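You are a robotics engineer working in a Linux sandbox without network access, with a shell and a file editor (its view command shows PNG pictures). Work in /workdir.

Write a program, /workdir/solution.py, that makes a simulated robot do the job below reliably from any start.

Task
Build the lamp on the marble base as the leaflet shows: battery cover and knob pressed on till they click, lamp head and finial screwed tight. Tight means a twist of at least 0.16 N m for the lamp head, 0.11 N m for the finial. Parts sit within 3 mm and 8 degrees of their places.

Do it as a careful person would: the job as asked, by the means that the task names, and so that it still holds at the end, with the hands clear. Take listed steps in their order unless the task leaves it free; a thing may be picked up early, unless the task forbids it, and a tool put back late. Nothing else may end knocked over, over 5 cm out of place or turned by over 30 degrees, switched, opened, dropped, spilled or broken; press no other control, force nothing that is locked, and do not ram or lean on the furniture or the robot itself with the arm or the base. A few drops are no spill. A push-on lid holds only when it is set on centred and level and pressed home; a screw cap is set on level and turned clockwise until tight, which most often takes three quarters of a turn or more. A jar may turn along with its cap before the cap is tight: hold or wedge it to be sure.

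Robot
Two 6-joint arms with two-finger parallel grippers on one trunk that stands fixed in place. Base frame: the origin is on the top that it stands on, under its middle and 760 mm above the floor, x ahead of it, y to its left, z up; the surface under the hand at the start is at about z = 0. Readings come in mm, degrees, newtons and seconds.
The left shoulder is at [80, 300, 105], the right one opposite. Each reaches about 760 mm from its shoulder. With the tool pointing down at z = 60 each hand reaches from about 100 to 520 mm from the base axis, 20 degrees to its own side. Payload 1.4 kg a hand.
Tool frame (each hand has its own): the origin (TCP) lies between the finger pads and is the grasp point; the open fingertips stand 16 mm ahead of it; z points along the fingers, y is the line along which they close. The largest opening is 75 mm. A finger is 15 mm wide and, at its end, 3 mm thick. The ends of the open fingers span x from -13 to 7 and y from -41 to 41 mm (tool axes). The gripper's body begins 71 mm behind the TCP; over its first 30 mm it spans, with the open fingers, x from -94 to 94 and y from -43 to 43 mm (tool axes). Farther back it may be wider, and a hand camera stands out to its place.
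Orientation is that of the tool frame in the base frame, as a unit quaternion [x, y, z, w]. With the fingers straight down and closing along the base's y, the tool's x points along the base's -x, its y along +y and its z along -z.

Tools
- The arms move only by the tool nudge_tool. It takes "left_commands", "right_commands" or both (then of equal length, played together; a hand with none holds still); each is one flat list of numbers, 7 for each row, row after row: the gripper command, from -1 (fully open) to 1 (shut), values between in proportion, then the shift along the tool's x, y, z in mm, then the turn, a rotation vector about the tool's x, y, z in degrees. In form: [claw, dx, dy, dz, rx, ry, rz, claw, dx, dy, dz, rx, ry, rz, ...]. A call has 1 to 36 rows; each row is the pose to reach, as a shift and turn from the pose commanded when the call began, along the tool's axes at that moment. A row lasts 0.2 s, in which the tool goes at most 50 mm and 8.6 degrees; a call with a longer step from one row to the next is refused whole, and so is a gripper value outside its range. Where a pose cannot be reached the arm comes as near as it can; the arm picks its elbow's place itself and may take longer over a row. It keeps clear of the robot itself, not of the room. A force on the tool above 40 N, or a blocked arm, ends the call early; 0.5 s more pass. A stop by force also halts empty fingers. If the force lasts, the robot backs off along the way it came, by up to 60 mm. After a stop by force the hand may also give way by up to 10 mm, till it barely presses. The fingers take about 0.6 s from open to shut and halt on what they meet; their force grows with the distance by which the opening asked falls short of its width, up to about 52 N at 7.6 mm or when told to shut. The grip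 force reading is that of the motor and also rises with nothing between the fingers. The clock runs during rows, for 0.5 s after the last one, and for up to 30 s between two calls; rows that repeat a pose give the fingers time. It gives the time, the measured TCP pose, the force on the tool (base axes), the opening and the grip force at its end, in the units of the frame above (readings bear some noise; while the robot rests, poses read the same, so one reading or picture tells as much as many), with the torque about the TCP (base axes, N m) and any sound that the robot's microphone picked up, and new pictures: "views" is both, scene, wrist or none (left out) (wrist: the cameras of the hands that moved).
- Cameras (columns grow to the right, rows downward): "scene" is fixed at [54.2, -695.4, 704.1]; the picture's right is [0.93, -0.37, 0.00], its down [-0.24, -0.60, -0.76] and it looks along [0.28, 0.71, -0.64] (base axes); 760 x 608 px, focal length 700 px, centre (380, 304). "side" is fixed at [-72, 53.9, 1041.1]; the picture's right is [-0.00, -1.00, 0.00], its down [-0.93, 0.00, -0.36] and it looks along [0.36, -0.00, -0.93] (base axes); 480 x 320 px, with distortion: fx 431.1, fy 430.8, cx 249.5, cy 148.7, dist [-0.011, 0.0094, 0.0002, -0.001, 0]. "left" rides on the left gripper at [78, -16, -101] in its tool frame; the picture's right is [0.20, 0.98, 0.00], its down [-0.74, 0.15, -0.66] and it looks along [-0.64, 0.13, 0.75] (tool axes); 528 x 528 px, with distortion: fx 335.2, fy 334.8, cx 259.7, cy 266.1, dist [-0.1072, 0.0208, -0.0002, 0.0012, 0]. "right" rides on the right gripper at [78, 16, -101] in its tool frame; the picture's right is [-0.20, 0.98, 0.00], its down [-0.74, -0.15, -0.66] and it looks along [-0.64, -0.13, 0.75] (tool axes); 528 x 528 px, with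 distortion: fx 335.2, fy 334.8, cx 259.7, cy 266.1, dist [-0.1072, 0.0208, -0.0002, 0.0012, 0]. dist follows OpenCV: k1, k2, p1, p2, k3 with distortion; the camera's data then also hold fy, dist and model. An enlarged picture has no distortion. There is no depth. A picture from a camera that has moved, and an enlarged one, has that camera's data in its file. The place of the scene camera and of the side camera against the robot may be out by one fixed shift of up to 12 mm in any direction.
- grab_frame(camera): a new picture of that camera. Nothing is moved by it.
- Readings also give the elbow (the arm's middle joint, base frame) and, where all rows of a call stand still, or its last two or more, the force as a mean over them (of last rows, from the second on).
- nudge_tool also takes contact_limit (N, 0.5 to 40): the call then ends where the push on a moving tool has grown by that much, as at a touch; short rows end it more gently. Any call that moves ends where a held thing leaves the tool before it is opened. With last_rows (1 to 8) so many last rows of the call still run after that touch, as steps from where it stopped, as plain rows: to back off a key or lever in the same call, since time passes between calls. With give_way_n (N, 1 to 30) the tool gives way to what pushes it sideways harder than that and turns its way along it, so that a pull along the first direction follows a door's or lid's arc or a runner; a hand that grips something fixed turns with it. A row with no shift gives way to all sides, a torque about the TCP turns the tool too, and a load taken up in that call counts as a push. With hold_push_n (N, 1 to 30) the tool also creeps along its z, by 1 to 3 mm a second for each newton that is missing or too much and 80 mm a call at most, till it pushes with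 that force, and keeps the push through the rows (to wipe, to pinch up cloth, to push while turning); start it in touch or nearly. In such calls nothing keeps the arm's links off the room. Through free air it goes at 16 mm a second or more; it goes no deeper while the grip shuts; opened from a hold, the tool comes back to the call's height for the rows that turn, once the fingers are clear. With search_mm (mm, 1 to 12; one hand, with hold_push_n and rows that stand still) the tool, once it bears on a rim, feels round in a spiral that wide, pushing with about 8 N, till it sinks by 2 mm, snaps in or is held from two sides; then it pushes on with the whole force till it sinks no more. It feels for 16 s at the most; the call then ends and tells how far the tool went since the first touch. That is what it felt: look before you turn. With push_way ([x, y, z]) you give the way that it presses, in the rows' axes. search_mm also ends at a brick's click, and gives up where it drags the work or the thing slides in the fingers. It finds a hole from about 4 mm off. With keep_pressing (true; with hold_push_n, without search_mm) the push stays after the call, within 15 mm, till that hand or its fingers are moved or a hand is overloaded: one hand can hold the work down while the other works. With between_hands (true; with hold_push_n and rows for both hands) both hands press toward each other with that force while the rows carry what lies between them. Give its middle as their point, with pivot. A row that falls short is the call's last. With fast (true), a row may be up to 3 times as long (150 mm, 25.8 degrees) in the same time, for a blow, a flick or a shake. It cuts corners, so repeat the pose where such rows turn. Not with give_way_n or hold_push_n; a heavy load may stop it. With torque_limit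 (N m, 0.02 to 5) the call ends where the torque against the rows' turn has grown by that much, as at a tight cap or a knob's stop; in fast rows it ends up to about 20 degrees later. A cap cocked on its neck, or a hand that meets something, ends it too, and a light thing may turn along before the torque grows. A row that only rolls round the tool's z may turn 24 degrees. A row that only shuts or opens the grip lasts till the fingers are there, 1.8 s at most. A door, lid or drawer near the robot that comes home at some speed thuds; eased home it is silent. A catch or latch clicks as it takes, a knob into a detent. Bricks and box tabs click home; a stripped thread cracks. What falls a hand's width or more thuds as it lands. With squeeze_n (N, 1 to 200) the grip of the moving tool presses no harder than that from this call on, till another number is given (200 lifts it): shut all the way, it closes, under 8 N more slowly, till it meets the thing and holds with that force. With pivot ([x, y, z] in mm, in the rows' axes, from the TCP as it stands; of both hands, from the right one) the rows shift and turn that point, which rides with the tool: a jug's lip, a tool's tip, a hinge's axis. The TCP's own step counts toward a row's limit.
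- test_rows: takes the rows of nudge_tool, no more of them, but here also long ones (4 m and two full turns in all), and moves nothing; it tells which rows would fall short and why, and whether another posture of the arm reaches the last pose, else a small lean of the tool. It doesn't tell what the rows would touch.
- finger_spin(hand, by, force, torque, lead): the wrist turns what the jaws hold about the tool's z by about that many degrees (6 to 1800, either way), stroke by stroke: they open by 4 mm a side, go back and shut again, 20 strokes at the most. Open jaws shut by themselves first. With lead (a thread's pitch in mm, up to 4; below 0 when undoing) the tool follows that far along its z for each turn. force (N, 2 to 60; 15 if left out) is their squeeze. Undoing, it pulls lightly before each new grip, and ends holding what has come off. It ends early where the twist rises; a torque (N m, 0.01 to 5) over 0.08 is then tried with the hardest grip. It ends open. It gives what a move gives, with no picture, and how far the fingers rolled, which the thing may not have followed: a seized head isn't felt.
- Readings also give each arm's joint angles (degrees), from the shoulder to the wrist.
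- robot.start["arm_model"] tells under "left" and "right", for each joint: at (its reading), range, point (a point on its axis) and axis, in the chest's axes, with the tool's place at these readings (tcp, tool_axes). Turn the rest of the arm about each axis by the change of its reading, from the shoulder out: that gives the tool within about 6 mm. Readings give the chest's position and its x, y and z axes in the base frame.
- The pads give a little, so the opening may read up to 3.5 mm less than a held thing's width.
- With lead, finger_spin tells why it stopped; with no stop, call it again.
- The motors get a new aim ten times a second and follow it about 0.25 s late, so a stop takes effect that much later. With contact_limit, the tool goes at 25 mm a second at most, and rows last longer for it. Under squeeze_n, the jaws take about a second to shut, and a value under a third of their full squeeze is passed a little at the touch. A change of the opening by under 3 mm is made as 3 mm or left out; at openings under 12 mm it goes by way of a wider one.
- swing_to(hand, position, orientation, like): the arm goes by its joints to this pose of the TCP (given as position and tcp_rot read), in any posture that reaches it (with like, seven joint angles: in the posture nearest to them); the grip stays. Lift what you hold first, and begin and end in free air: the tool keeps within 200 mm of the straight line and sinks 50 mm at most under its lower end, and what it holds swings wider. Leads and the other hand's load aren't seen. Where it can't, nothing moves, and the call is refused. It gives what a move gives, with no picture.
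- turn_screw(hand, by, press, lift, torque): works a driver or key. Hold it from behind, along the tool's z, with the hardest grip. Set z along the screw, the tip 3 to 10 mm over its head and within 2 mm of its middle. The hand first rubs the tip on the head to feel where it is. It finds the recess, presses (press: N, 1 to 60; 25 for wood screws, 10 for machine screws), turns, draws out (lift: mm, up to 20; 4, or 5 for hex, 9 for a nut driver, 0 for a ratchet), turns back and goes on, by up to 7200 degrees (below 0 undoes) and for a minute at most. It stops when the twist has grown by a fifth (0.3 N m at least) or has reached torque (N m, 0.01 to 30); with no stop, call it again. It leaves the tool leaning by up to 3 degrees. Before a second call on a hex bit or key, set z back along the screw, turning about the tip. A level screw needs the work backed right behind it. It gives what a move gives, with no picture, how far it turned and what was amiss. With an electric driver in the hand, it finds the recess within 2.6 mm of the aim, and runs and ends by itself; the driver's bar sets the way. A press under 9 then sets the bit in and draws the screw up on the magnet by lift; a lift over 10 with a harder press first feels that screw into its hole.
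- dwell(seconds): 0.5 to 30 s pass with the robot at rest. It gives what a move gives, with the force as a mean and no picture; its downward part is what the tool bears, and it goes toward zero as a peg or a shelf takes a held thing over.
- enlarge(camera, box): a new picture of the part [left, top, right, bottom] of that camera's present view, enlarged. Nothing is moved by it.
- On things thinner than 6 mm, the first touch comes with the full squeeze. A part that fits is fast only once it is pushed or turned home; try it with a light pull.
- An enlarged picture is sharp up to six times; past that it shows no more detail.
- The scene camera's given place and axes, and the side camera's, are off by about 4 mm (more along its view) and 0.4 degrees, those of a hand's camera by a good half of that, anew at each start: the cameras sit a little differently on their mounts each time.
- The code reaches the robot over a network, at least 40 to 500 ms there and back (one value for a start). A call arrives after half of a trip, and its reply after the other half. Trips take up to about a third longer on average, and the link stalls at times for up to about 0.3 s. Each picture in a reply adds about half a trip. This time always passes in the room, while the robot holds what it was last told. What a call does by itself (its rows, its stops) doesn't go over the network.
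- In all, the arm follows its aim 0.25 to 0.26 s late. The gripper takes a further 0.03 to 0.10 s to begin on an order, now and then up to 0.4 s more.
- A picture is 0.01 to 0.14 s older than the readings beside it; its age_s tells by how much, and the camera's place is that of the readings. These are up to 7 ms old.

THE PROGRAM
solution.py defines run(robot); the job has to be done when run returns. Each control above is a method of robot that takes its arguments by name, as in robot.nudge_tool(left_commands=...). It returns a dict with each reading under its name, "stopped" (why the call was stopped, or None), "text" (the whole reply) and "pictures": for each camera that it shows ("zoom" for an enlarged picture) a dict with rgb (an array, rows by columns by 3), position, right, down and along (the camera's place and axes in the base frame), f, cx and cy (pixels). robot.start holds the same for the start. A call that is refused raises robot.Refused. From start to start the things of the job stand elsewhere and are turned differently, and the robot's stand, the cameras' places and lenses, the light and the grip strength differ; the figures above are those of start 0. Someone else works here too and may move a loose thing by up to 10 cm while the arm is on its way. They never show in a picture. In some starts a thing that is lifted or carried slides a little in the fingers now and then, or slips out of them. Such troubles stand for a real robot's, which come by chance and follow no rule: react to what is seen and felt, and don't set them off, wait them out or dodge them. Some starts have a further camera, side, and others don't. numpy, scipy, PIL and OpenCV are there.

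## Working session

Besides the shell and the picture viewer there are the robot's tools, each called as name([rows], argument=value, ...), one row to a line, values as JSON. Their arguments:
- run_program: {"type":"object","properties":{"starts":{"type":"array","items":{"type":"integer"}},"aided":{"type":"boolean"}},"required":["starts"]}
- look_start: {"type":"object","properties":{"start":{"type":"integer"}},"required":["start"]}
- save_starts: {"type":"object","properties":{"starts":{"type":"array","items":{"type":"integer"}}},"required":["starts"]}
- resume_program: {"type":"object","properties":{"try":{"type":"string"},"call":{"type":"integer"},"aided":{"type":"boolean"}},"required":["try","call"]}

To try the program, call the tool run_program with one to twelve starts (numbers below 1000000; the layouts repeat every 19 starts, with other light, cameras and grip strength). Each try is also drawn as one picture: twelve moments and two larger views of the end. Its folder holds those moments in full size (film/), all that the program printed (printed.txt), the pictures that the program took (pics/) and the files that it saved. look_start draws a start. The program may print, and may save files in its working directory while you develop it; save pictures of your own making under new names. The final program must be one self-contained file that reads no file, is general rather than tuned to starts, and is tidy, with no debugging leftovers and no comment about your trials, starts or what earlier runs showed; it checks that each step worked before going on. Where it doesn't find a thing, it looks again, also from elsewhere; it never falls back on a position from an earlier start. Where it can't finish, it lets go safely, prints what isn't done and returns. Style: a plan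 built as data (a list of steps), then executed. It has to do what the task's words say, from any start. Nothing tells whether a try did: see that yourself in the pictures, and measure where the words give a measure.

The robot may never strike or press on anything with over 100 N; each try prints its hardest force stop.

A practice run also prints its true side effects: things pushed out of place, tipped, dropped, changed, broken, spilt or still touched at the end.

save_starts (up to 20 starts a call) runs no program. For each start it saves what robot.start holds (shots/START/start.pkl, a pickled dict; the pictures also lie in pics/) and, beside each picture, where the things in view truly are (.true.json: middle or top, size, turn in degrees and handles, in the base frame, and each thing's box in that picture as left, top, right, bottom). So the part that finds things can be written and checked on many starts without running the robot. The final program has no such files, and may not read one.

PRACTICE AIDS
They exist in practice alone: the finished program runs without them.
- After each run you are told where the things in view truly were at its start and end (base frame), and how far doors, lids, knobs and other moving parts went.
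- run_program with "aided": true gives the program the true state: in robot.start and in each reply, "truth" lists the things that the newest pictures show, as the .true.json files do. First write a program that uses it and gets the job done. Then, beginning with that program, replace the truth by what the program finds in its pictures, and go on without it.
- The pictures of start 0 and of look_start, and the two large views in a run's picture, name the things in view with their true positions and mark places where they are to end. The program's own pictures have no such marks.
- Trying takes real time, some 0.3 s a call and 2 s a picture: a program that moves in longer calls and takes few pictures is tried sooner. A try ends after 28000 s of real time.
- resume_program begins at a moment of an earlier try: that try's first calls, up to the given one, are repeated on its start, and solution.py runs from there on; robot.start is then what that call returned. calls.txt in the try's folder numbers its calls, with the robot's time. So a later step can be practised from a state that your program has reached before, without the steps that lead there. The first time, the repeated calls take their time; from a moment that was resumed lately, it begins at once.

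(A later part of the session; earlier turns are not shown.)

```bash
cd /workdir/dev; wc -l src/*; cat src/58_finder.py; cat src/60_survey.py
```

```text
   114 src/00_head.py
   104 src/10_solids.py
    98 src/20_chain.py
    37 src/25_hand.py
    79 src/30_view.py
   165 src/35_fit.py
    69 src/40_calib.py
   233 src/45_arm.py
    28 src/50_models.py
   129 src/52_parts.py
   156 src/55_rig.py
   200 src/58_finder.py
   223 src/60_survey.py
   176 src/70_hands.py
   474 src/80_lamp.py
  2285 total


# ---------------------------------------------------------------- finding the parts

PLAN_STEP = 3.0
SURELY_SEEN, WELL_SEEN, BARELY_SEEN = 0.42, 0.3, 0.2
FLOORS = {"left tray": TRAY_FLOOR, "right tray": TRAY_FLOOR, "base": SLAB_TOP}


class Finder:
    """Finds loose parts by their colours in a plan of the table, and then by their edges."""

    def __init__(self, things, views):
        self.things, self.views = things, views
        grid = np.mgrid[40:680:PLAN_STEP, -620:620:PLAN_STEP, 0:1].transpose(1, 2, 3, 0)
        self.shape, self.ground = grid.shape[:2], floor_under(things, grid.reshape(-1, 3))
        self.weights = [view.merits(self.ground + 15 * UP).reshape(self.shape) for view in views]
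        taken = [thing for name, thing in things.items() if name in PARTS or name == "behind base"]
        self.free = np.all([solid.distance(apply(inverse(frame), self.ground + 7 * UP)) > 0 for solid, frame in taken], 0).reshape(self.shape)

    def plan(self, view, height):
        """A view's tones, laid out flat at a height over the ground."""
        pixels = view.project(self.ground + height * UP).reshape(*self.shape, 2)
        return tones(sample(cv2.blur(view.rgb, (3, 3)), pixels))

    def likeness(self, part):
        """The share of the part's colour at each place, and how much more that is than around it."""
        likeness = sum(weights * resemblance(self.plan(view, min(0.7 * part.solid.height, 30)), part.colour)
                       for view, weights in zip(self.views, self.weights)) / (sum(self.weights) + 0.02)
        inner, outer = (cv2.GaussianBlur(likeness, (0, 0), blur * part.solid.radius / PLAN_STEP) for blur in (0.5, 1.25))
        return inner, inner - outer

    def roundness(self, part):
        """How clearly edges run round each place as the shoulder of the upright part would."""
        field = 0
        for view, weights in zip(self.views, self.weights):
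            ahead, aside = np.gradient(self.plan(view, part.shoulder), axis=(0, 1))
            doubled = ((ahead + 1j * aside) ** 2).sum(2)
            field += weights * doubled / (np.abs(doubled) + FAINT_EDGE ** 2)
        x, y = np.mgrid[-12:13, -12:13] * PLAN_STEP
        ring = np.exp(-((np.hypot(x, y) - 0.51 * part.width) / 2.5) ** 2 + 2j * np.arctan2(y, x))
        return (cv2.filter2D(field.real, -1, ring.real) + cv2.filter2D(field.imag, -1, ring.imag)) / (sum(self.weights) + 0.3)

    def spots(self, part):
        """The places where the part's shape or colour stands out most, each with its share of that colour."""
        share, contrast = self.likeness(part)
        found = peaks(self.roundness(part) * self.free * (share > 0.03), 0.0, 6) if part.period in (0, 45) else []
        for peak in peaks(contrast * self.free, 0.03, 10):
            if all(np.linalg.norm(self.ground[peak] - self.ground[other]) > 7 for other in found):
                found.append(peak)
        return [(self.ground[peak], share.flat[peak]) for peak in found]

    def best_views(self, point, count):
        merits = np.array([view.merits(point[None])[0] for view in self.views])
        return [self.views[k] for k in np.argsort(-merits)[:count] if merits[k] > 0]

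    def sightings(self, part, fallen):
        """Poses that the part may have, each with a measure of how well the pictures show it there."""
        solid, leans, rough = part.solid, part.leans + part.falls * fallen, []
        grain = max(2.5, solid.radius / 10)
        span = min(0.6 * solid.bound, 6 * grain)
        for place, share in self.spots(part):
            views, tried = self.best_views(place + 9 * UP, 4), []
            for lean in leans:
                period = 1 if part.marks else part.period or (360 if lean % 180 else 1)
                for yaw in np.arange(0, period, 22.5):
                    frame = part.resting(place, yaw, lean)
                    for _ in range(2 if solid.radius > 50 else 1):
                        frame = search(views, solid, frame, [span, span, 0, 0, 0, 11 * (period > 1)], grain)
                    tried.append((support(views, solid, frame, grain), share, frame))
            rough += sorted(tried, key=lambda each: -each[0])[:len(leans)]
        found = []
        for _, share, frame in sorted(rough, key=lambda each: -each[0] * each[1] ** 0.3)[:6]:
            views, turns = self.best_views(apply(frame, solid.middle), 10), bool(part.period or lean_of(frame) > 20)
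            frame = shifted(frame, (floor_under(self.things, frame[None, :3, 3])[0, 2] - lowest([(solid, frame)])) * UP)
            frame = search(views, solid, frame, [1.5 * grain, 1.5 * grain, 0, 0, 0, 6 * turns], grain / 2)
            if support(views, solid, frame, grain / 2) > 0.1:
                frame = fit(views, solid, frame, [3, 3, 0.4, 0.7, 0.7, 5 * turns], [grain, 2, 1.5])
                if fallen and part.shown(views, frame, 1.0) < 1.2 * SURELY_SEEN:
                    frame = self.propped(views, part, frame)
                found.append((part.shown(views, frame, 1.0) * min(1, share / 0.3) ** 0.4, frame))
        return found

    @staticmethod
    def propped(views, part, frame):
        """The pose, near a level one, that the pictures show best if the part may lie with one side on something."""
        solid, frames = part.solid, [frame]
        for heading in range(0, 360, 60):
            start = turned(frame, 14 * way(heading + 90), frame[:3, 3] + 0.8 * solid.radius * way(heading))
            with contextlib.suppress(Trouble):
                start = search(views, solid, start, [4, 4, 3, 0, 0, 0], 1.5)
                frames.append(fit(views, solid, start, [3, 3, 3, 10, 10, 5], [2.5, 2, 1.5]))
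        frames = [each for each in frames if lowest([(solid, each)]) > lowest([(solid, frame)]) - TRAY_FLOOR - 1]
        return max(frames, key=lambda each: part.shown(views, each, 1.0) + 0.1 * (each is frame))

    def by_marks(self, part, frame):
        """The pose, turned about its own axis, in which the pictures show the part's marks."""
        views = self.best_views(apply(frame, part.marks.middle), 10)
        _ = [round(support(views, part.marks, frame @ standing((0, 0, 0), yaw), 1.5), 2) for yaw in range(0, 120, 2)]; log('  marks', max(_), np.sort(_)[-8])  # DEV
        return max((frame @ standing((0, 0, 0), yaw) for yaw in range(part.period)),
                   key=lambda frame: support(views, part.marks, frame, 1.5))

    def by_face(self, part, frame):
        """The pose of a box, of those with the same outline, in which its printed or hollow side is where it shows."""
        def pattern(frame):
            points, facing = apply(frame, part.face), frame[:3, 2] * np.sign(part.face[0, 2] - part.solid.middle[2])
            light, seen = np.interp(frame[2, 2], [-1, 0, 1], [0.12, 0.15, 0.3]), 1.0
            for view in self.views:
                weights = view.merits(points) * (unit(view.eye - points) @ facing > 0.3) * 28 / len(points)
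                reds = sample(view.rgb, view.project(points)[None])[0, :, 0]
                light += weights @ (reds > 1.3 * np.percentile(reds, 15) + 8)
                seen += weights.sum()
            log('    face', frame[:3, 2], round(light / seen, 2), round(seen, 1))  # DEV
            return light / seen

        rolled = [turned(frame, roll * frame[:3, 0], apply(frame, part.solid.middle)) for roll in SQUARE]
        return max((each for each in rolled if abs(lowest([(part.solid, each)]) - lowest([(part.solid, frame)])) < 3), key=pattern)

    def find(self, names, least, fallen=False):
        """Enters these parts among the things, the surest first, and returns those that it did not find."""
        missing = list(names)
        seen = [(sure, part, frame) for part in dict.fromkeys(PARTS[name] for name in names)
                for sure, frame in self.sightings(part, fallen)]
        self.seen = seen  # DEV
        for sure, part, frame in allotted(seen, names):
            name = next((name for name in missing if PARTS[name] is part), None)
            taken = hiders(self.things, name) + [self.things["behind base"]]
            if name and sure > least and clearance([(part.solid, frame)], taken) > -2.5:
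                if part.marks:
                    frame = self.by_marks(part, frame)
                elif part.face is not None and len(part.leans + part.falls * fallen) > 1:
                    frame = self.by_face(part, frame)
                log('  found', name, frame[:3, 3], round(heading_of(frame[:3, 0])), round(lean_of(frame)), round(sure, 2))  # DEV
                self.things[name] = part.solid, frame
                missing.remove(name)
        return missing


def way_up(view, part, frame, others):
    """Of the poses in which a part can rest about where it was found, the one that a close view shows best."""
    solid, middle = part.solid, apply(frame, part.solid.middle)
    frames = [frame, turned(frame, 180 * frame[:3, 0], middle)]
    for lean in part.leans + part.falls:
        for yaw in range(0, 360, 20 if lean % 180 else 360):
            rest = part.resting(lowest([(solid, frame)]) * UP, yaw, lean)
            frames.append(shifted(rest, (middle - apply(rest, solid.middle)) * [1, 1, 0]))
    starts = [search([view], solid, each, [5, 5, 0, 0, 0, 0], 0.7, others, view.pose[:3, :3]) for each in frames]
    frames = [fit([view], solid, each, [2, 2, 1.5, 4, 4, 5], [1.5, 1, 0.6], others, start) for each, start in zip(frames, starts)]
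    log('  ways up', sorted([(round(float(part.shown([view], each, 0.4, others)), 2), round(lean_of(each))) for each in frames])[::-1][:12])  # DEV
    return max(frames, key=lambda each: part.shown([view], each, 0.4, others) + 0.04 * (lean_of(each) < 8))


def peaks(plan, least, count):
    """The flat indices of a plan's highest peaks."""
    found = np.flatnonzero((plan == cv2.dilate(plan, np.ones((7, 7)))) & (plan > max(least, 0.2 * plan.max())))
    return list(found[np.argsort(-plan.flat[found])[:count]])


def allotted(seen, names):
    """Sightings, the surest first, but ahead of the others those that suit these parts best with one in each place."""
    seen = sorted(seen, key=lambda each: -each[0])
    middles = np.array([apply(frame, part.solid.middle)[:2] for _, part, frame in seen])
    places = [np.argmax(np.linalg.norm(middles - middle, axis=1) < 14) for middle in middles]
    table = np.zeros((len(names), len(seen), len(seen)))
    for number, (sure, part, _) in enumerate(seen):
        table[[PARTS[name] is part for name in names], places[number], number] = sure ** 2
    best = table[linear_sum_assignment(table.max(2, initial=0), maximize=True)]
    first = sorted(row.argmax() for row in best if row.any())
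    return [seen[number] for number in first] + seen


def hiders(things, name):
    """What may hide a part from a camera."""
    return [thing for other, thing in things.items() if other != name and (other in PARTS or other == "base")]


def strayed(things, views):
    """The parts on the table that the views ought to show where they are thought to be, and do not."""
    gone = []
    for name in (name for name in PARTS if name in things and lowest([things[name]]) < 2 * TRAY_FLOOR):
        (solid, frame), others = things[name], hiders(things, name)
        if good := [view for view in views if view.merits(apply(frame, solid.probes[::3]), others).mean() > 0.45]:
            frame = search(good, solid, frame, [2, 2, 0, 0, 0, 0], 1.0, others)
            log('    review', name, round(PARTS[name].shown(good, frame, 1.0, others), 2))  # DEV
            if PARTS[name].shown(good, frame, 1.0, others) < BARELY_SEEN:
                gone.append(name)
    return gone


def floor_under(things, points):
    """The points, dropped onto the table, a tray or the base."""
    points = points * [1, 1, 0]
    for name, height in FLOORS.items():
        solid, frame = things[name]
        points[(np.abs(apply(inverse(frame), points)) < solid.corners.max(0) - 2).all(1), 2] = height
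    return points


def resemblance(colours, colour):
    return np.exp(-0.5 * (((colours - colour[0]) / colour[1]) ** 2).sum(-1))


# ---------------------------------------------------------------- the survey

# Poses of the left hand (the right one's are their mirror images) that are above anything in the middle of the table:
# place, heading, tilt and roll.
FIRST_LOOKS = [((270, 220, 220), -35, 25, 0), ((310, 250, 235), -50, 40, 15), ((330, 210, 250), -70, 45, 0),
               ((250, 250, 265), -30, 55, -20), ((280, 130, 240), -40, 30, -25), ((230, 150, 230), -12, 38, 15)]


def on_tray_lip(points):
    """Whether each point of a tray is on the inner top edge of its rim, the one that is plain on any table."""
    return (points[:, 2] > 10.9) & (np.abs(points[:, :2]) < (160, 115)).all(1)


class Survey:
    """Calibrates the arms against what their cameras see, and finds the base and the trays."""

    def __init__(self, rig):
        self.rig, self.views, self.last_seen = rig, [], {}
        self.chains = [arm.chain for arm in rig.arms.values()]
        self.errors = np.zeros(2 * len(ERROR_SPREADS))

    def raise_hands(self):
        for arm in self.rig.arms.values():
            arm.glide(turned(shifted(arm.tool(), [-15, 0, 55]), [0, -14, 0], arm.tool()[:3, 3]))
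            arm.follow([arm.rest])
            arm.swing(arm.rest - [0, 2, 0, 0, 0, 0])

    def first_looks(self):
        for side, sign in SIDES.items():
            arm = self.rig.arms[side]
            for place, heading, tilt, roll in FIRST_LOOKS:
                axes = hand_axes(sign * heading, tilt) @ turn([0, 0, sign * roll])
                arm.follow([arm.chain.solve(pose(np.multiply(place, [1, sign, 1]), axes))])
                self.views.append(self.rig.look(arm))
            arm.follow([arm.rest])

    def match_features(self):
        """Calibrates on the features that the views share, and returns those with their places."""
        rows = track_features(self.views)

        def misses(values):
            set_errors(self.chains, self.views, values)
            return ray_misses(self.views, rows)[0].ravel()

        self.errors = refine(misses, np.tile(ERROR_SPREADS, 2), [30, 15, 8, 4, 2, 1, 1], self.errors, 0.1)
        miss, points = ray_misses(self.views, rows)
        good = np.linalg.norm(miss, axis=1) < 2
        good &= np.bincount(rows[:, 1].astype(int), good)[rows[:, 1].astype(int)] >= 3
        log('features', len(rows), good.sum(), np.median(np.linalg.norm(miss, axis=1)), '\n', self.errors.reshape(2, -1))  # DEV
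        return rows[good], points[good]

    def find_base(self, points):
        """Finds the base by its veins, which are thick with features, and then by its edges."""
        low = points[np.abs(points[:, 2] - SLAB_TOP) < 16]
        if len(low) < 20:
            raise Trouble("the marble base is not in sight")
        around = np.linalg.norm(low[:, None, :2] - low[:, :2], axis=2) < 80
        veins = low[around[around.sum(1).argmax()]]
        middle = np.r_[np.percentile(veins[:, :2], [5, 95], axis=0).mean(0), np.median(veins[:, 2]) - SLAB_TOP]
        found = [search(self.views, BASE, standing(middle + [x, y, 0], yaw), [12, 12, 0, 0, 0, 5], 4)
                 for x in (0, 20) for y in (-15, 15) for yaw in (-8, 0, 8)]
        frame = max(found, key=lambda frame: support(self.views, BASE, frame, 4))
        frame = search(self.views, BASE, frame, [6, 6, 4, 0, 0, 3], 2)
        log('base', middle, len(veins), frame[:3, 3], turn_of(frame), support(self.views, BASE, frame, 2))  # DEV
        self.rig.things["base"] = BASE, frame

    def find_trays(self):
        base = self.rig.things["base"][1]
        for side, (x, y) in TRAY_BESIDE_BASE.items():
            found = [search(self.views, TRAY, base @ pose([x + dx, y + dy, 0]), [15, 15, 0, 0, 0, 3], 5)
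                     for dx in (-25, 0, 25) for dy in (-12, 12)]
            frame = max(found, key=lambda frame: support(self.views, TRAY, frame, 5))
            frame = search(self.views, TRAY, frame, [8, 8, 0, 0, 0, 2], 1.5)
            log('tray', side, frame[:3, 3], turn_of(frame), (inverse(base) @ frame)[:3, 3], support(self.views, TRAY, frame, 2))  # DEV
            self.rig.things[f"{side} tray"] = TRAY, frame

    def level(self, rows, reaches):
        """Calibrates on the features and on the edges of the base and the trays, which stand level on the table."""
        names = [name for name in ("base", "left tray", "right tray") if name in self.rig.things]
        for reach in reaches:
            solids, frames = zip(*(self.rig.things[name] for name in names))
            chosen = {TRAY: on_tray_lip} if reach > 1.5 else {}
            edges = [[each.seek(reach) for each in outlines(self.views, solid, frame, chosen=chosen.get(solid))]
                     for solid, frame in zip(solids, frames)]
            starts = [standing([*frame[:2, 3], 0], heading_of(frame[:3, 0])) for frame in frames]

            def misses(values):
                set_errors(self.chains, self.views, values[:len(self.errors)])
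                result = [ray_misses(self.views, rows)[0].ravel()]
                for k, (x, y, yaw) in enumerate(values[len(self.errors):].reshape(-1, 3)):
                    self.rig.things[names[k]] = solids[k], moved(starts[k], np.array([x, y, 0, 0, 0, yaw]))
                    result += [each.misses(self.rig.things[names[k]][1]) for each in edges[k]]
                return np.concatenate(result)

            worth = 0.1 * np.concatenate([np.ones(3 * len(rows))] + [0.2 * each.strength for own in edges for each in own])
            values = refine(misses, np.r_[np.tile(ERROR_SPREADS, 2), np.tile([20, 20, 3], len(names))],
                            [2 * reach, reach, reach / 3], np.r_[self.errors, np.zeros(3 * len(names))], worth)
            self.errors = self.rig.errors = values[:len(self.errors)]
        m = misses(values); log('level', np.median(np.abs(m[:3 * len(rows)])), np.median(np.abs(m[3 * len(rows):][worth[3 * len(rows):] > .01])), [(self.rig.things[n][1][:2, 3], heading_of(self.rig.things[n][1][:3, 0])) for n in names], '\n', self.errors.reshape(2, -1))  # DEV

    def fence(self):
        things = self.rig.things
        things["behind base"] = BEHIND_BASE, things["base"][1]
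        for side in SIDES:
            things[f"past {side} tray"] = PAST_TRAY[side], things[f"{side} tray"][1]

    def ground(self, side):
        """Points all over a tray and the table beside it."""
        grid = np.array([[x, y, 12.0] for x in range(-210, 211, 21) for y in range(-180, 181, 20)])
        return apply(self.rig.things[f"{side} tray"][1], grid)

    def look_over(self, arm, points, count, earlier=()):
        """Takes views that, from different sides, show the points that earlier views show least."""
        foot, blinds = arm.chain.points[0], [self.rig.things[name] for name in ("base", f"{arm.side} foot")]

        choices = []
        for _ in range(3000):
            bearing, radius, z, tilt, askew, roll = self.rig.random.uniform([-85, 170, 125, -5, -75, -12], [85, 460, 250, 30, 75, 12])
            tool = pose(foot * [1, 1, 0] + radius * way(bearing) + z * UP, hand_axes(bearing + askew, tilt) @ turn([0, 0, roll]))
            if (q := self.rig.posture(arm, tool)) is not None:
                choices.append((q, self.rig.foresee(arm, q).merits(points, blinds)))
                if len(choices) == 150:
                    break
        covered, chosen = sum((view.merits(points, blinds) for view in earlier), np.zeros(len(points))), []
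        for _ in range(min(count, len(choices))):
            q, seen = choices.pop(int(np.argmax([seen @ 0.35 ** covered for _, seen in choices])))
            covered += seen
            chosen.append(q)
        log('cover', arm.side, np.percentile(covered, [2, 10, 25, 50]))  # DEV
        views = []
        while chosen:
            with contextlib.suppress(Trouble):
                self.rig.go(arm, chosen.pop(int(np.argmin([np.linalg.norm((q - arm.q) * JOINT_LEVERS) for q in chosen]))))
                views.append(self.rig.look(arm))
        return views

    def look_rolled(self, arm, rolls):
        """Takes a view of the base with the hand on its side, which tells the camera's errors from those of the wrist."""
        top = apply(self.rig.things["base"][1], oblong(110, 150, SLAB_TOP))
        self.rig.go(arm, self.rig.vantage(arm, top.mean(0), lambda view: view.merits(top).sum(), rolls=rolls, stay=False))
        self.views.append(self.rig.look(arm))

    @contextlib.contextmanager
    def keeping_out(self, solid, frame):
        """Keeps the hands, for a while, out of room in which things may stand unseen."""
        self.rig.things["unseen"] = solid, frame
        try:
            yield
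        finally:
            del self.rig.things["unseen"]

    def has_base_moved(self):
        """Whether the hands' cameras ought to show the base where it is thought to be, and do not."""
        frame, others = self.rig.things["base"][1], hiders(self.rig.things, "base")
        others += [arm.bodies()[-1] for arm in self.rig.arms.values()]
        views = [view for view in map(self.rig.look, self.rig.arms.values())
                 if Outline(view, BASE, frame, others).lengths.sum() > 200]
        log('    base shown', [round(support([view], BASE, frame, 2.5, others), 2) for view in views])  # DEV
        return max((support([view], BASE, frame, 2.5, others) for view in views), default=1) < BARELY_SEEN

    def seek_base(self):
        """Finds the base anew, around where it was, and gives the move that it has made."""
        old, views = self.rig.things["base"][1], []
        for arm in self.rig.arms.values():
            self.rig.rest()
            with self.keeping_out(UNSEEN_LAMP, old):
                views += self.look_over(arm, apply(old, np.vstack([circle(radius, SLAB_TOP, 16) for radius in (40, 90, 140)])), 3, views)
        found = [search(views, BASE, old @ standing([x, y, 0], yaw), [14, 14, 0, 0, 0, 6], 4)
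                 for x, y in itertools.product(range(-100, 101, 25), repeat=2) for yaw in (-12, 0, 12)]
        frame = search(views, BASE, max(found, key=lambda frame: support(views, BASE, frame, 3)), [6, 6, 0, 0, 0, 3], 1.5)
        frame = fit(views, BASE, frame, [2, 2, 0, 0, 0, 1], [2, 1.5, 1])
        log('  base again', (frame - old)[:3, 3], turn_of(frame @ inverse(old)), support(views, BASE, frame, 1.0))  # DEV
        if support(views, BASE, frame, 1.0) < WELL_SEEN:
            raise Moved("base")
        return frame @ inverse(old)

    def forget(self, names):
        self.last_seen.update({name: self.rig.things.pop(name)[1] for name in names if name in self.rig.things})
        return names

    def seek(self, names):
        """Finds parts anew, and others that have strayed: around where the first was, and failing that all over the table."""
        things, views, names = self.rig.things, [], self.forget(names)
        place = self.last_seen.get(names[0], things["left tray"][1])[:3, 3]
        arms = sorted((arm for arm in self.rig.arms.values() if not arm.load),
                      key=lambda arm: np.linalg.norm(arm.chain.points[0] - place))
        near = floor_under(things, np.vstack([circle(radius, 0, 16, place) for radius in (15, 35, 60, 90, 120)])) + 12 * UP
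        middle = apply(things["base"][1], [[x, y, 12] for x in range(-260, 121, 20) for y in range(-120, 121, 20)])
        rounds = [(arm, near, 3) for arm in arms] + [(arm, np.vstack([self.ground(arm.side), middle]), 9) for arm in arms]
        for arm, points, count in rounds:
            self.rig.rest()
            with self.keeping_out(UNSEEN_PARTS, pose(points.mean(0) * [1, 1, 0])):
                views += self.look_over(arm, points, count, views)
            names = Finder(things, views).find(names + self.forget(strayed(things, views)), SURELY_SEEN, fallen=True)
            if not names:
                return
        Finder(things, views).find(names, WELL_SEEN, fallen=True)
        self.forget(names)

    def run(self):
        things = self.rig.things
        self.raise_hands()
        self.first_looks()
        rows, points = self.match_features()
        self.find_base(points)
        self.level(rows, [4, 2.5])
        self.find_trays()
        self.fence()
        for side, arm in self.rig.arms.items():
            with self.keeping_out(UNSEEN_PARTS, things[f"{side} tray"][1]):
                self.views += self.look_over(arm, self.ground(side), 9, self.views)
                for rolls in ((-115, -70), (70, 115)):
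                    with contextlib.suppress(Trouble):
                        self.look_rolled(arm, rolls)
                self.rig.go(arm, arm.rest)
        rows = self.match_features()[0]
        self.level(rows, [7, 4, 2.5, 2, 1.5])
        finder = Finder(things, self.views)
        if doubtful := finder.find(PARTS, SURELY_SEEN):
            finder.find(doubtful, BARELY_SEEN)
            self.seek(doubtful)
```

```bash
cd /workdir/dev; cat src/70_hands.py
```

```text
# ---------------------------------------------------------------- taking and setting down

HOVER = 40.0
PLAY, EASE = 13.0, 7.0
# The kinds of grip, the best first: the fingers' play, whether it is raised over a rim, whether it is awkward, its cost.
GRIP_KINDS = [(PLAY, False, False, 0), (EASE, False, False, 4), (PLAY, True, False, 7), (EASE, True, False, 11),
              (EASE, False, True, 20), (EASE, True, True, 27)]


@dataclass
class Hold:
    """A way to hold a part: the arm, the tool's pose in the part's frame, and the part's width there."""
    arm: Arm
    grip: np.ndarray
    width: float
    play: float = PLAY          # how much wider the fingers open for it
    worth: float = 0.0
    origin: np.ndarray = None   # the pose that the part was taken from

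    def is_filled(self):
        return -4.5 < self.arm.opening - self.width < 2.5


class Hands:
    """Takes parts up, measures how they sit in the fingers, and sets them down."""

    def __init__(self, rig):
        self.rig, self.things, self.hold = rig, rig.things, None
        self.doubted, self.tried = set(), []

    def worth(self, name, hold, frame, heights=(0, HOVER), play=PLAY):
        """How well a hold suits a part at these heights over a pose; minus infinity if it does not."""
        total = 0.0
        for height in heights:
            total += self.rig.comfort(hold.arm, shifted(frame @ hold.grip, height * UP), hold.width + play, [name])
            if total == -np.inf:
                break
        return total / len(heights)

    def holds(self, name, frame):
        """The ways in which a part at that pose can be taken from above; where room is short, also cramped ones."""
        found, fresh = [], 0
        for play, *kind, extra in GRIP_KINDS:
            for arm, (grip, width, cost) in itertools.product(self.rig.arms.values(), PARTS[name].grips(frame, *kind)):
                hold = Hold(arm, grip, width, play)
                hold.worth = self.worth(name, hold, frame, play=play) - 0.7 * cost - extra
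                if hold.worth > -np.inf:
                    hold.worth -= 12 * self.masked(arm, name, frame, shifted(frame @ grip, HOVER * UP))
                    hold.worth -= 15 * self.tries(frame @ grip)
                    fresh += not self.tries(frame @ grip)
                    found.append(hold)
            if fresh > 3:
                break
        return found

    def tries(self, tool):
        """How often a hand has gone for a part in about this pose before."""
        return sum(np.linalg.norm(apply(tool, PAD) - apply(other, PAD)) < 12 and np.linalg.norm(turn_of(tool @ inverse(other))) < 25
                   for other in self.tried)

    def masked(self, arm, name, frame, tool):
        """The share of a part that other things hide from the camera of a hand at that pose."""
        points, eye = apply(frame, PARTS[name].solid.probes[::7]), (tool @ self.rig.lenses[arm.side].on_tool)[:3, 3]
        hidden = np.zeros(len(points), bool)
        for solid, place in hiders(self.things, name):
            if np.linalg.norm((place[:3, 3] - (eye + frame[:3, 3]) / 2)[:2]) < 75 + solid.radius:
                hidden |= solid.hides(apply(inverse(place), points), apply(inverse(place), eye), -0.5)
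        return hidden.mean()

    def locate(self, arm, name, span):
        """Measures a part's pose, near where it is thought to be, in a close view."""
        part, frame, others = PARTS[name], self.things[name][1], hiders(self.things, name)
        if self.masked(arm, name, frame, arm.tool()) > 0.6:
            return frame
        view = self.rig.look_closely(arm, apply(frame, part.solid.middle), 2 * part.solid.bound + 2 * span + 10)
        yaw = float(part.period > 0 or lean_of(frame) > 20)
        start = search([view], part.solid, frame, [span, span, 0, 0, 0, 0], 0.7, others, view.pose[:3, :3])
        seen = fit([view], part.solid, frame, [2, 2, 1.5, 0, 0, 4 * yaw], [1.5, 1, 0.6], others, start)
        sure = part.shown([view], seen, 0.4, others)
        log('    locate', name, (seen - frame)[:3, 3], turn_of(seen @ inverse(frame)), 'support', round(sure, 2), round(self.rival(view, name, seen), 2)); show(view, [(part.solid, seen)])  # DEV
        faint = sure < WELL_SEEN
        if sure < BARELY_SEEN or (faint or span > 3) and sure < self.rival(view, name, seen) + (0.1 if faint else -0.05):
            raise Trouble(f"the {name} is not where it was")
        self.things[name] = part.solid, seen
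        return seen

    def rival(self, view, name, frame):
        """How well the view shows the part at best if it is a good deal nearer or farther than at this pose."""
        solid, others, best = PARTS[name].solid, hiders(self.things, name), 0.0
        axes = turn(heading_of(frame[:3, 3] - view.eye) * UP)
        for far in (-45, -22, 22, 45, 70):
            guess = shifted(frame, far * axes[:, 0])
            if len(Outline(view, solid, guess, others)) > 0.5 * len(Outline(view, solid, frame, others)):
                guess = search([view], solid, guess, [11, 8, 2, 0, 0, 0], 1.0, others, axes)
                guess = search([view], solid, guess, [1, 1, 1, 0, 0, 0], 0.4, others)
                best = max(best, PARTS[name].shown([view], guess, 0.4, others))
        return best

    def close(self, name, hold, squeeze=None):
        hold.arm.set_opening(0, squeeze_n=squeeze or PARTS[name].squeeze)
        if not hold.is_filled():
            raise Trouble(f"the fingers missed the {name}")

    def review(self, arm, name):
        """Makes sure that the parts around one are still in their places; each is doubted only once."""
        if gone := [other for other in strayed(self.things, [self.rig.look(arm)]) if other not in {name, *self.doubted}]:
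            self.doubted.update(gone)
            raise Moved(*gone)

    def straddle(self, name, hold, *later):
        """Brings the fingers, as wide open as the room allows, to both sides of a part."""
        arm, frame = hold.arm, self.things[name][1]
        play = next((play for play in (24, 18) if self.worth(name, hold, frame, play=play + 10) > -np.inf), hold.play)
        arm.asked_opening = min(hold.width + play, WIDEST)
        self.rig.reach(arm, shifted(frame @ hold.grip, HOVER * UP), frame @ hold.grip, *later)
        self.review(arm, name)
        self.tried.append(frame @ hold.grip)
        tool = self.locate(arm, name, 7) @ hold.grip
        arm.settle(shifted(tool, HOVER * UP), PAD, (max(1.5, play / 2 - 5), 9, 3, 4), 3)
        arm.glide(shifted(tool, 1.5 * UP), 15)
        log('    landed', play, (apply(inverse(tool) @ arm.tool(), PAD) - PAD)[1].round(1))  # DEV
        if arm.settle(self.locate(arm, name, 2) @ hold.grip, PAD, (1.3, 1.2, 1.5, 2)) > 3:
            raise Trouble(f"the fingers do not get to the {name}")

    def grasp(self, name, hold):
        self.straddle(name, hold)
        self.close(name, hold)
        solid, hold.origin = self.things.pop(name)
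        hold.arm.load, hold.arm.weight, self.hold = (solid, inverse(hold.arm.tool()) @ hold.origin), 0.0, hold

    def take(self, name, hold):
        self.grasp(name, hold)
        hold.arm.weight = PARTS[name].weight
        hold.arm.glide(shifted(hold.arm.tool(), HOVER * UP), 20)
        self.inspect(hold.arm, name)

    def inspect(self, arm, name):
        """Measures how the part sits in the fingers."""
        solid, held = arm.load
        frame, axes = arm.tool() @ held, arm.tool()[:3, :3]
        view = self.rig.look_closely(arm, apply(frame, solid.middle), 2 * solid.bound + 14)
        start = search([view], solid, frame, [4, 3, 4, 0, 0, 0], 0.7, axes=axes)
        seen = fit([view], solid, frame, [2, 1.5, 2, 1, 5, 1], [1.5, 1, 0.6], (), start, axes)
        sure = PARTS[name].shown([view], seen, 0.4)
        log('    inspect', name, (seen - frame)[:3, 3] @ axes, turn_of(seen @ inverse(frame)) @ axes, 'held y', apply(inverse(arm.tool()) @ seen, solid.middle)[1].round(2), 'support', round(sure, 2)); show(view, [(solid, seen)])  # DEV
        if sure < WELL_SEEN:
            raise Trouble(f"the {name} is not in the fingers as it should be")
        arm.load = solid, inverse(arm.tool()) @ seen

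    def set_down(self, name, hold, frame, settled):
        """Puts the held part on the table at a pose, from which it comes to rest in another."""
        arm, tool = hold.arm, frame @ inverse(hold.arm.load[1])
        self.rig.reach(arm, shifted(tool, 0.8 * HOVER * UP), tool)
        arm.glide(shifted(tool, 2 * UP))
        arm.settle(tool, PAD, (4, 1.2, 2.5, 4), 3)
        self.let_go(name, hold, settled, hold.play)

    def let_go(self, name, hold, frame, play=EASE):
        self.things[name] = PARTS[name].solid, frame
        log('    weight', name, round(hold.arm.weight, 2))  # DEV
        hold.arm.load, hold.arm.weight, self.hold = None, 0.0, None
        hold.arm.set_opening(hold.width + play)
        self.back_off(hold.arm)

    def back_off(self, arm):
        """Draws the hand up and back, in the plane of its fingers, to where it has the most room."""
        tool = arm.tool()
        back = unit(np.cross(UP, tool[:3, 1]))
        ways = [arm.line(shifted(tool, rise * UP + draw * back)) for rise, draw in ((45, 0), (42, 25), (32, 42), (20, 50), (8, 55))]
        ways = [way for way in ways if way] or [np.linspace(arm.q, q, 6)[1:] for q in self.rig.lifted(arm, arm.q)]
        gaps = [([self.rig.gap(arm, q) for q in way], way) for way in ways]
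        if not gaps:
            raise Trouble(f"the {arm.side} hand cannot back off")
        arm.follow(max(gaps, key=lambda each: each[0][-1] + 20 * min(*each[0], 1))[1], 25)
```

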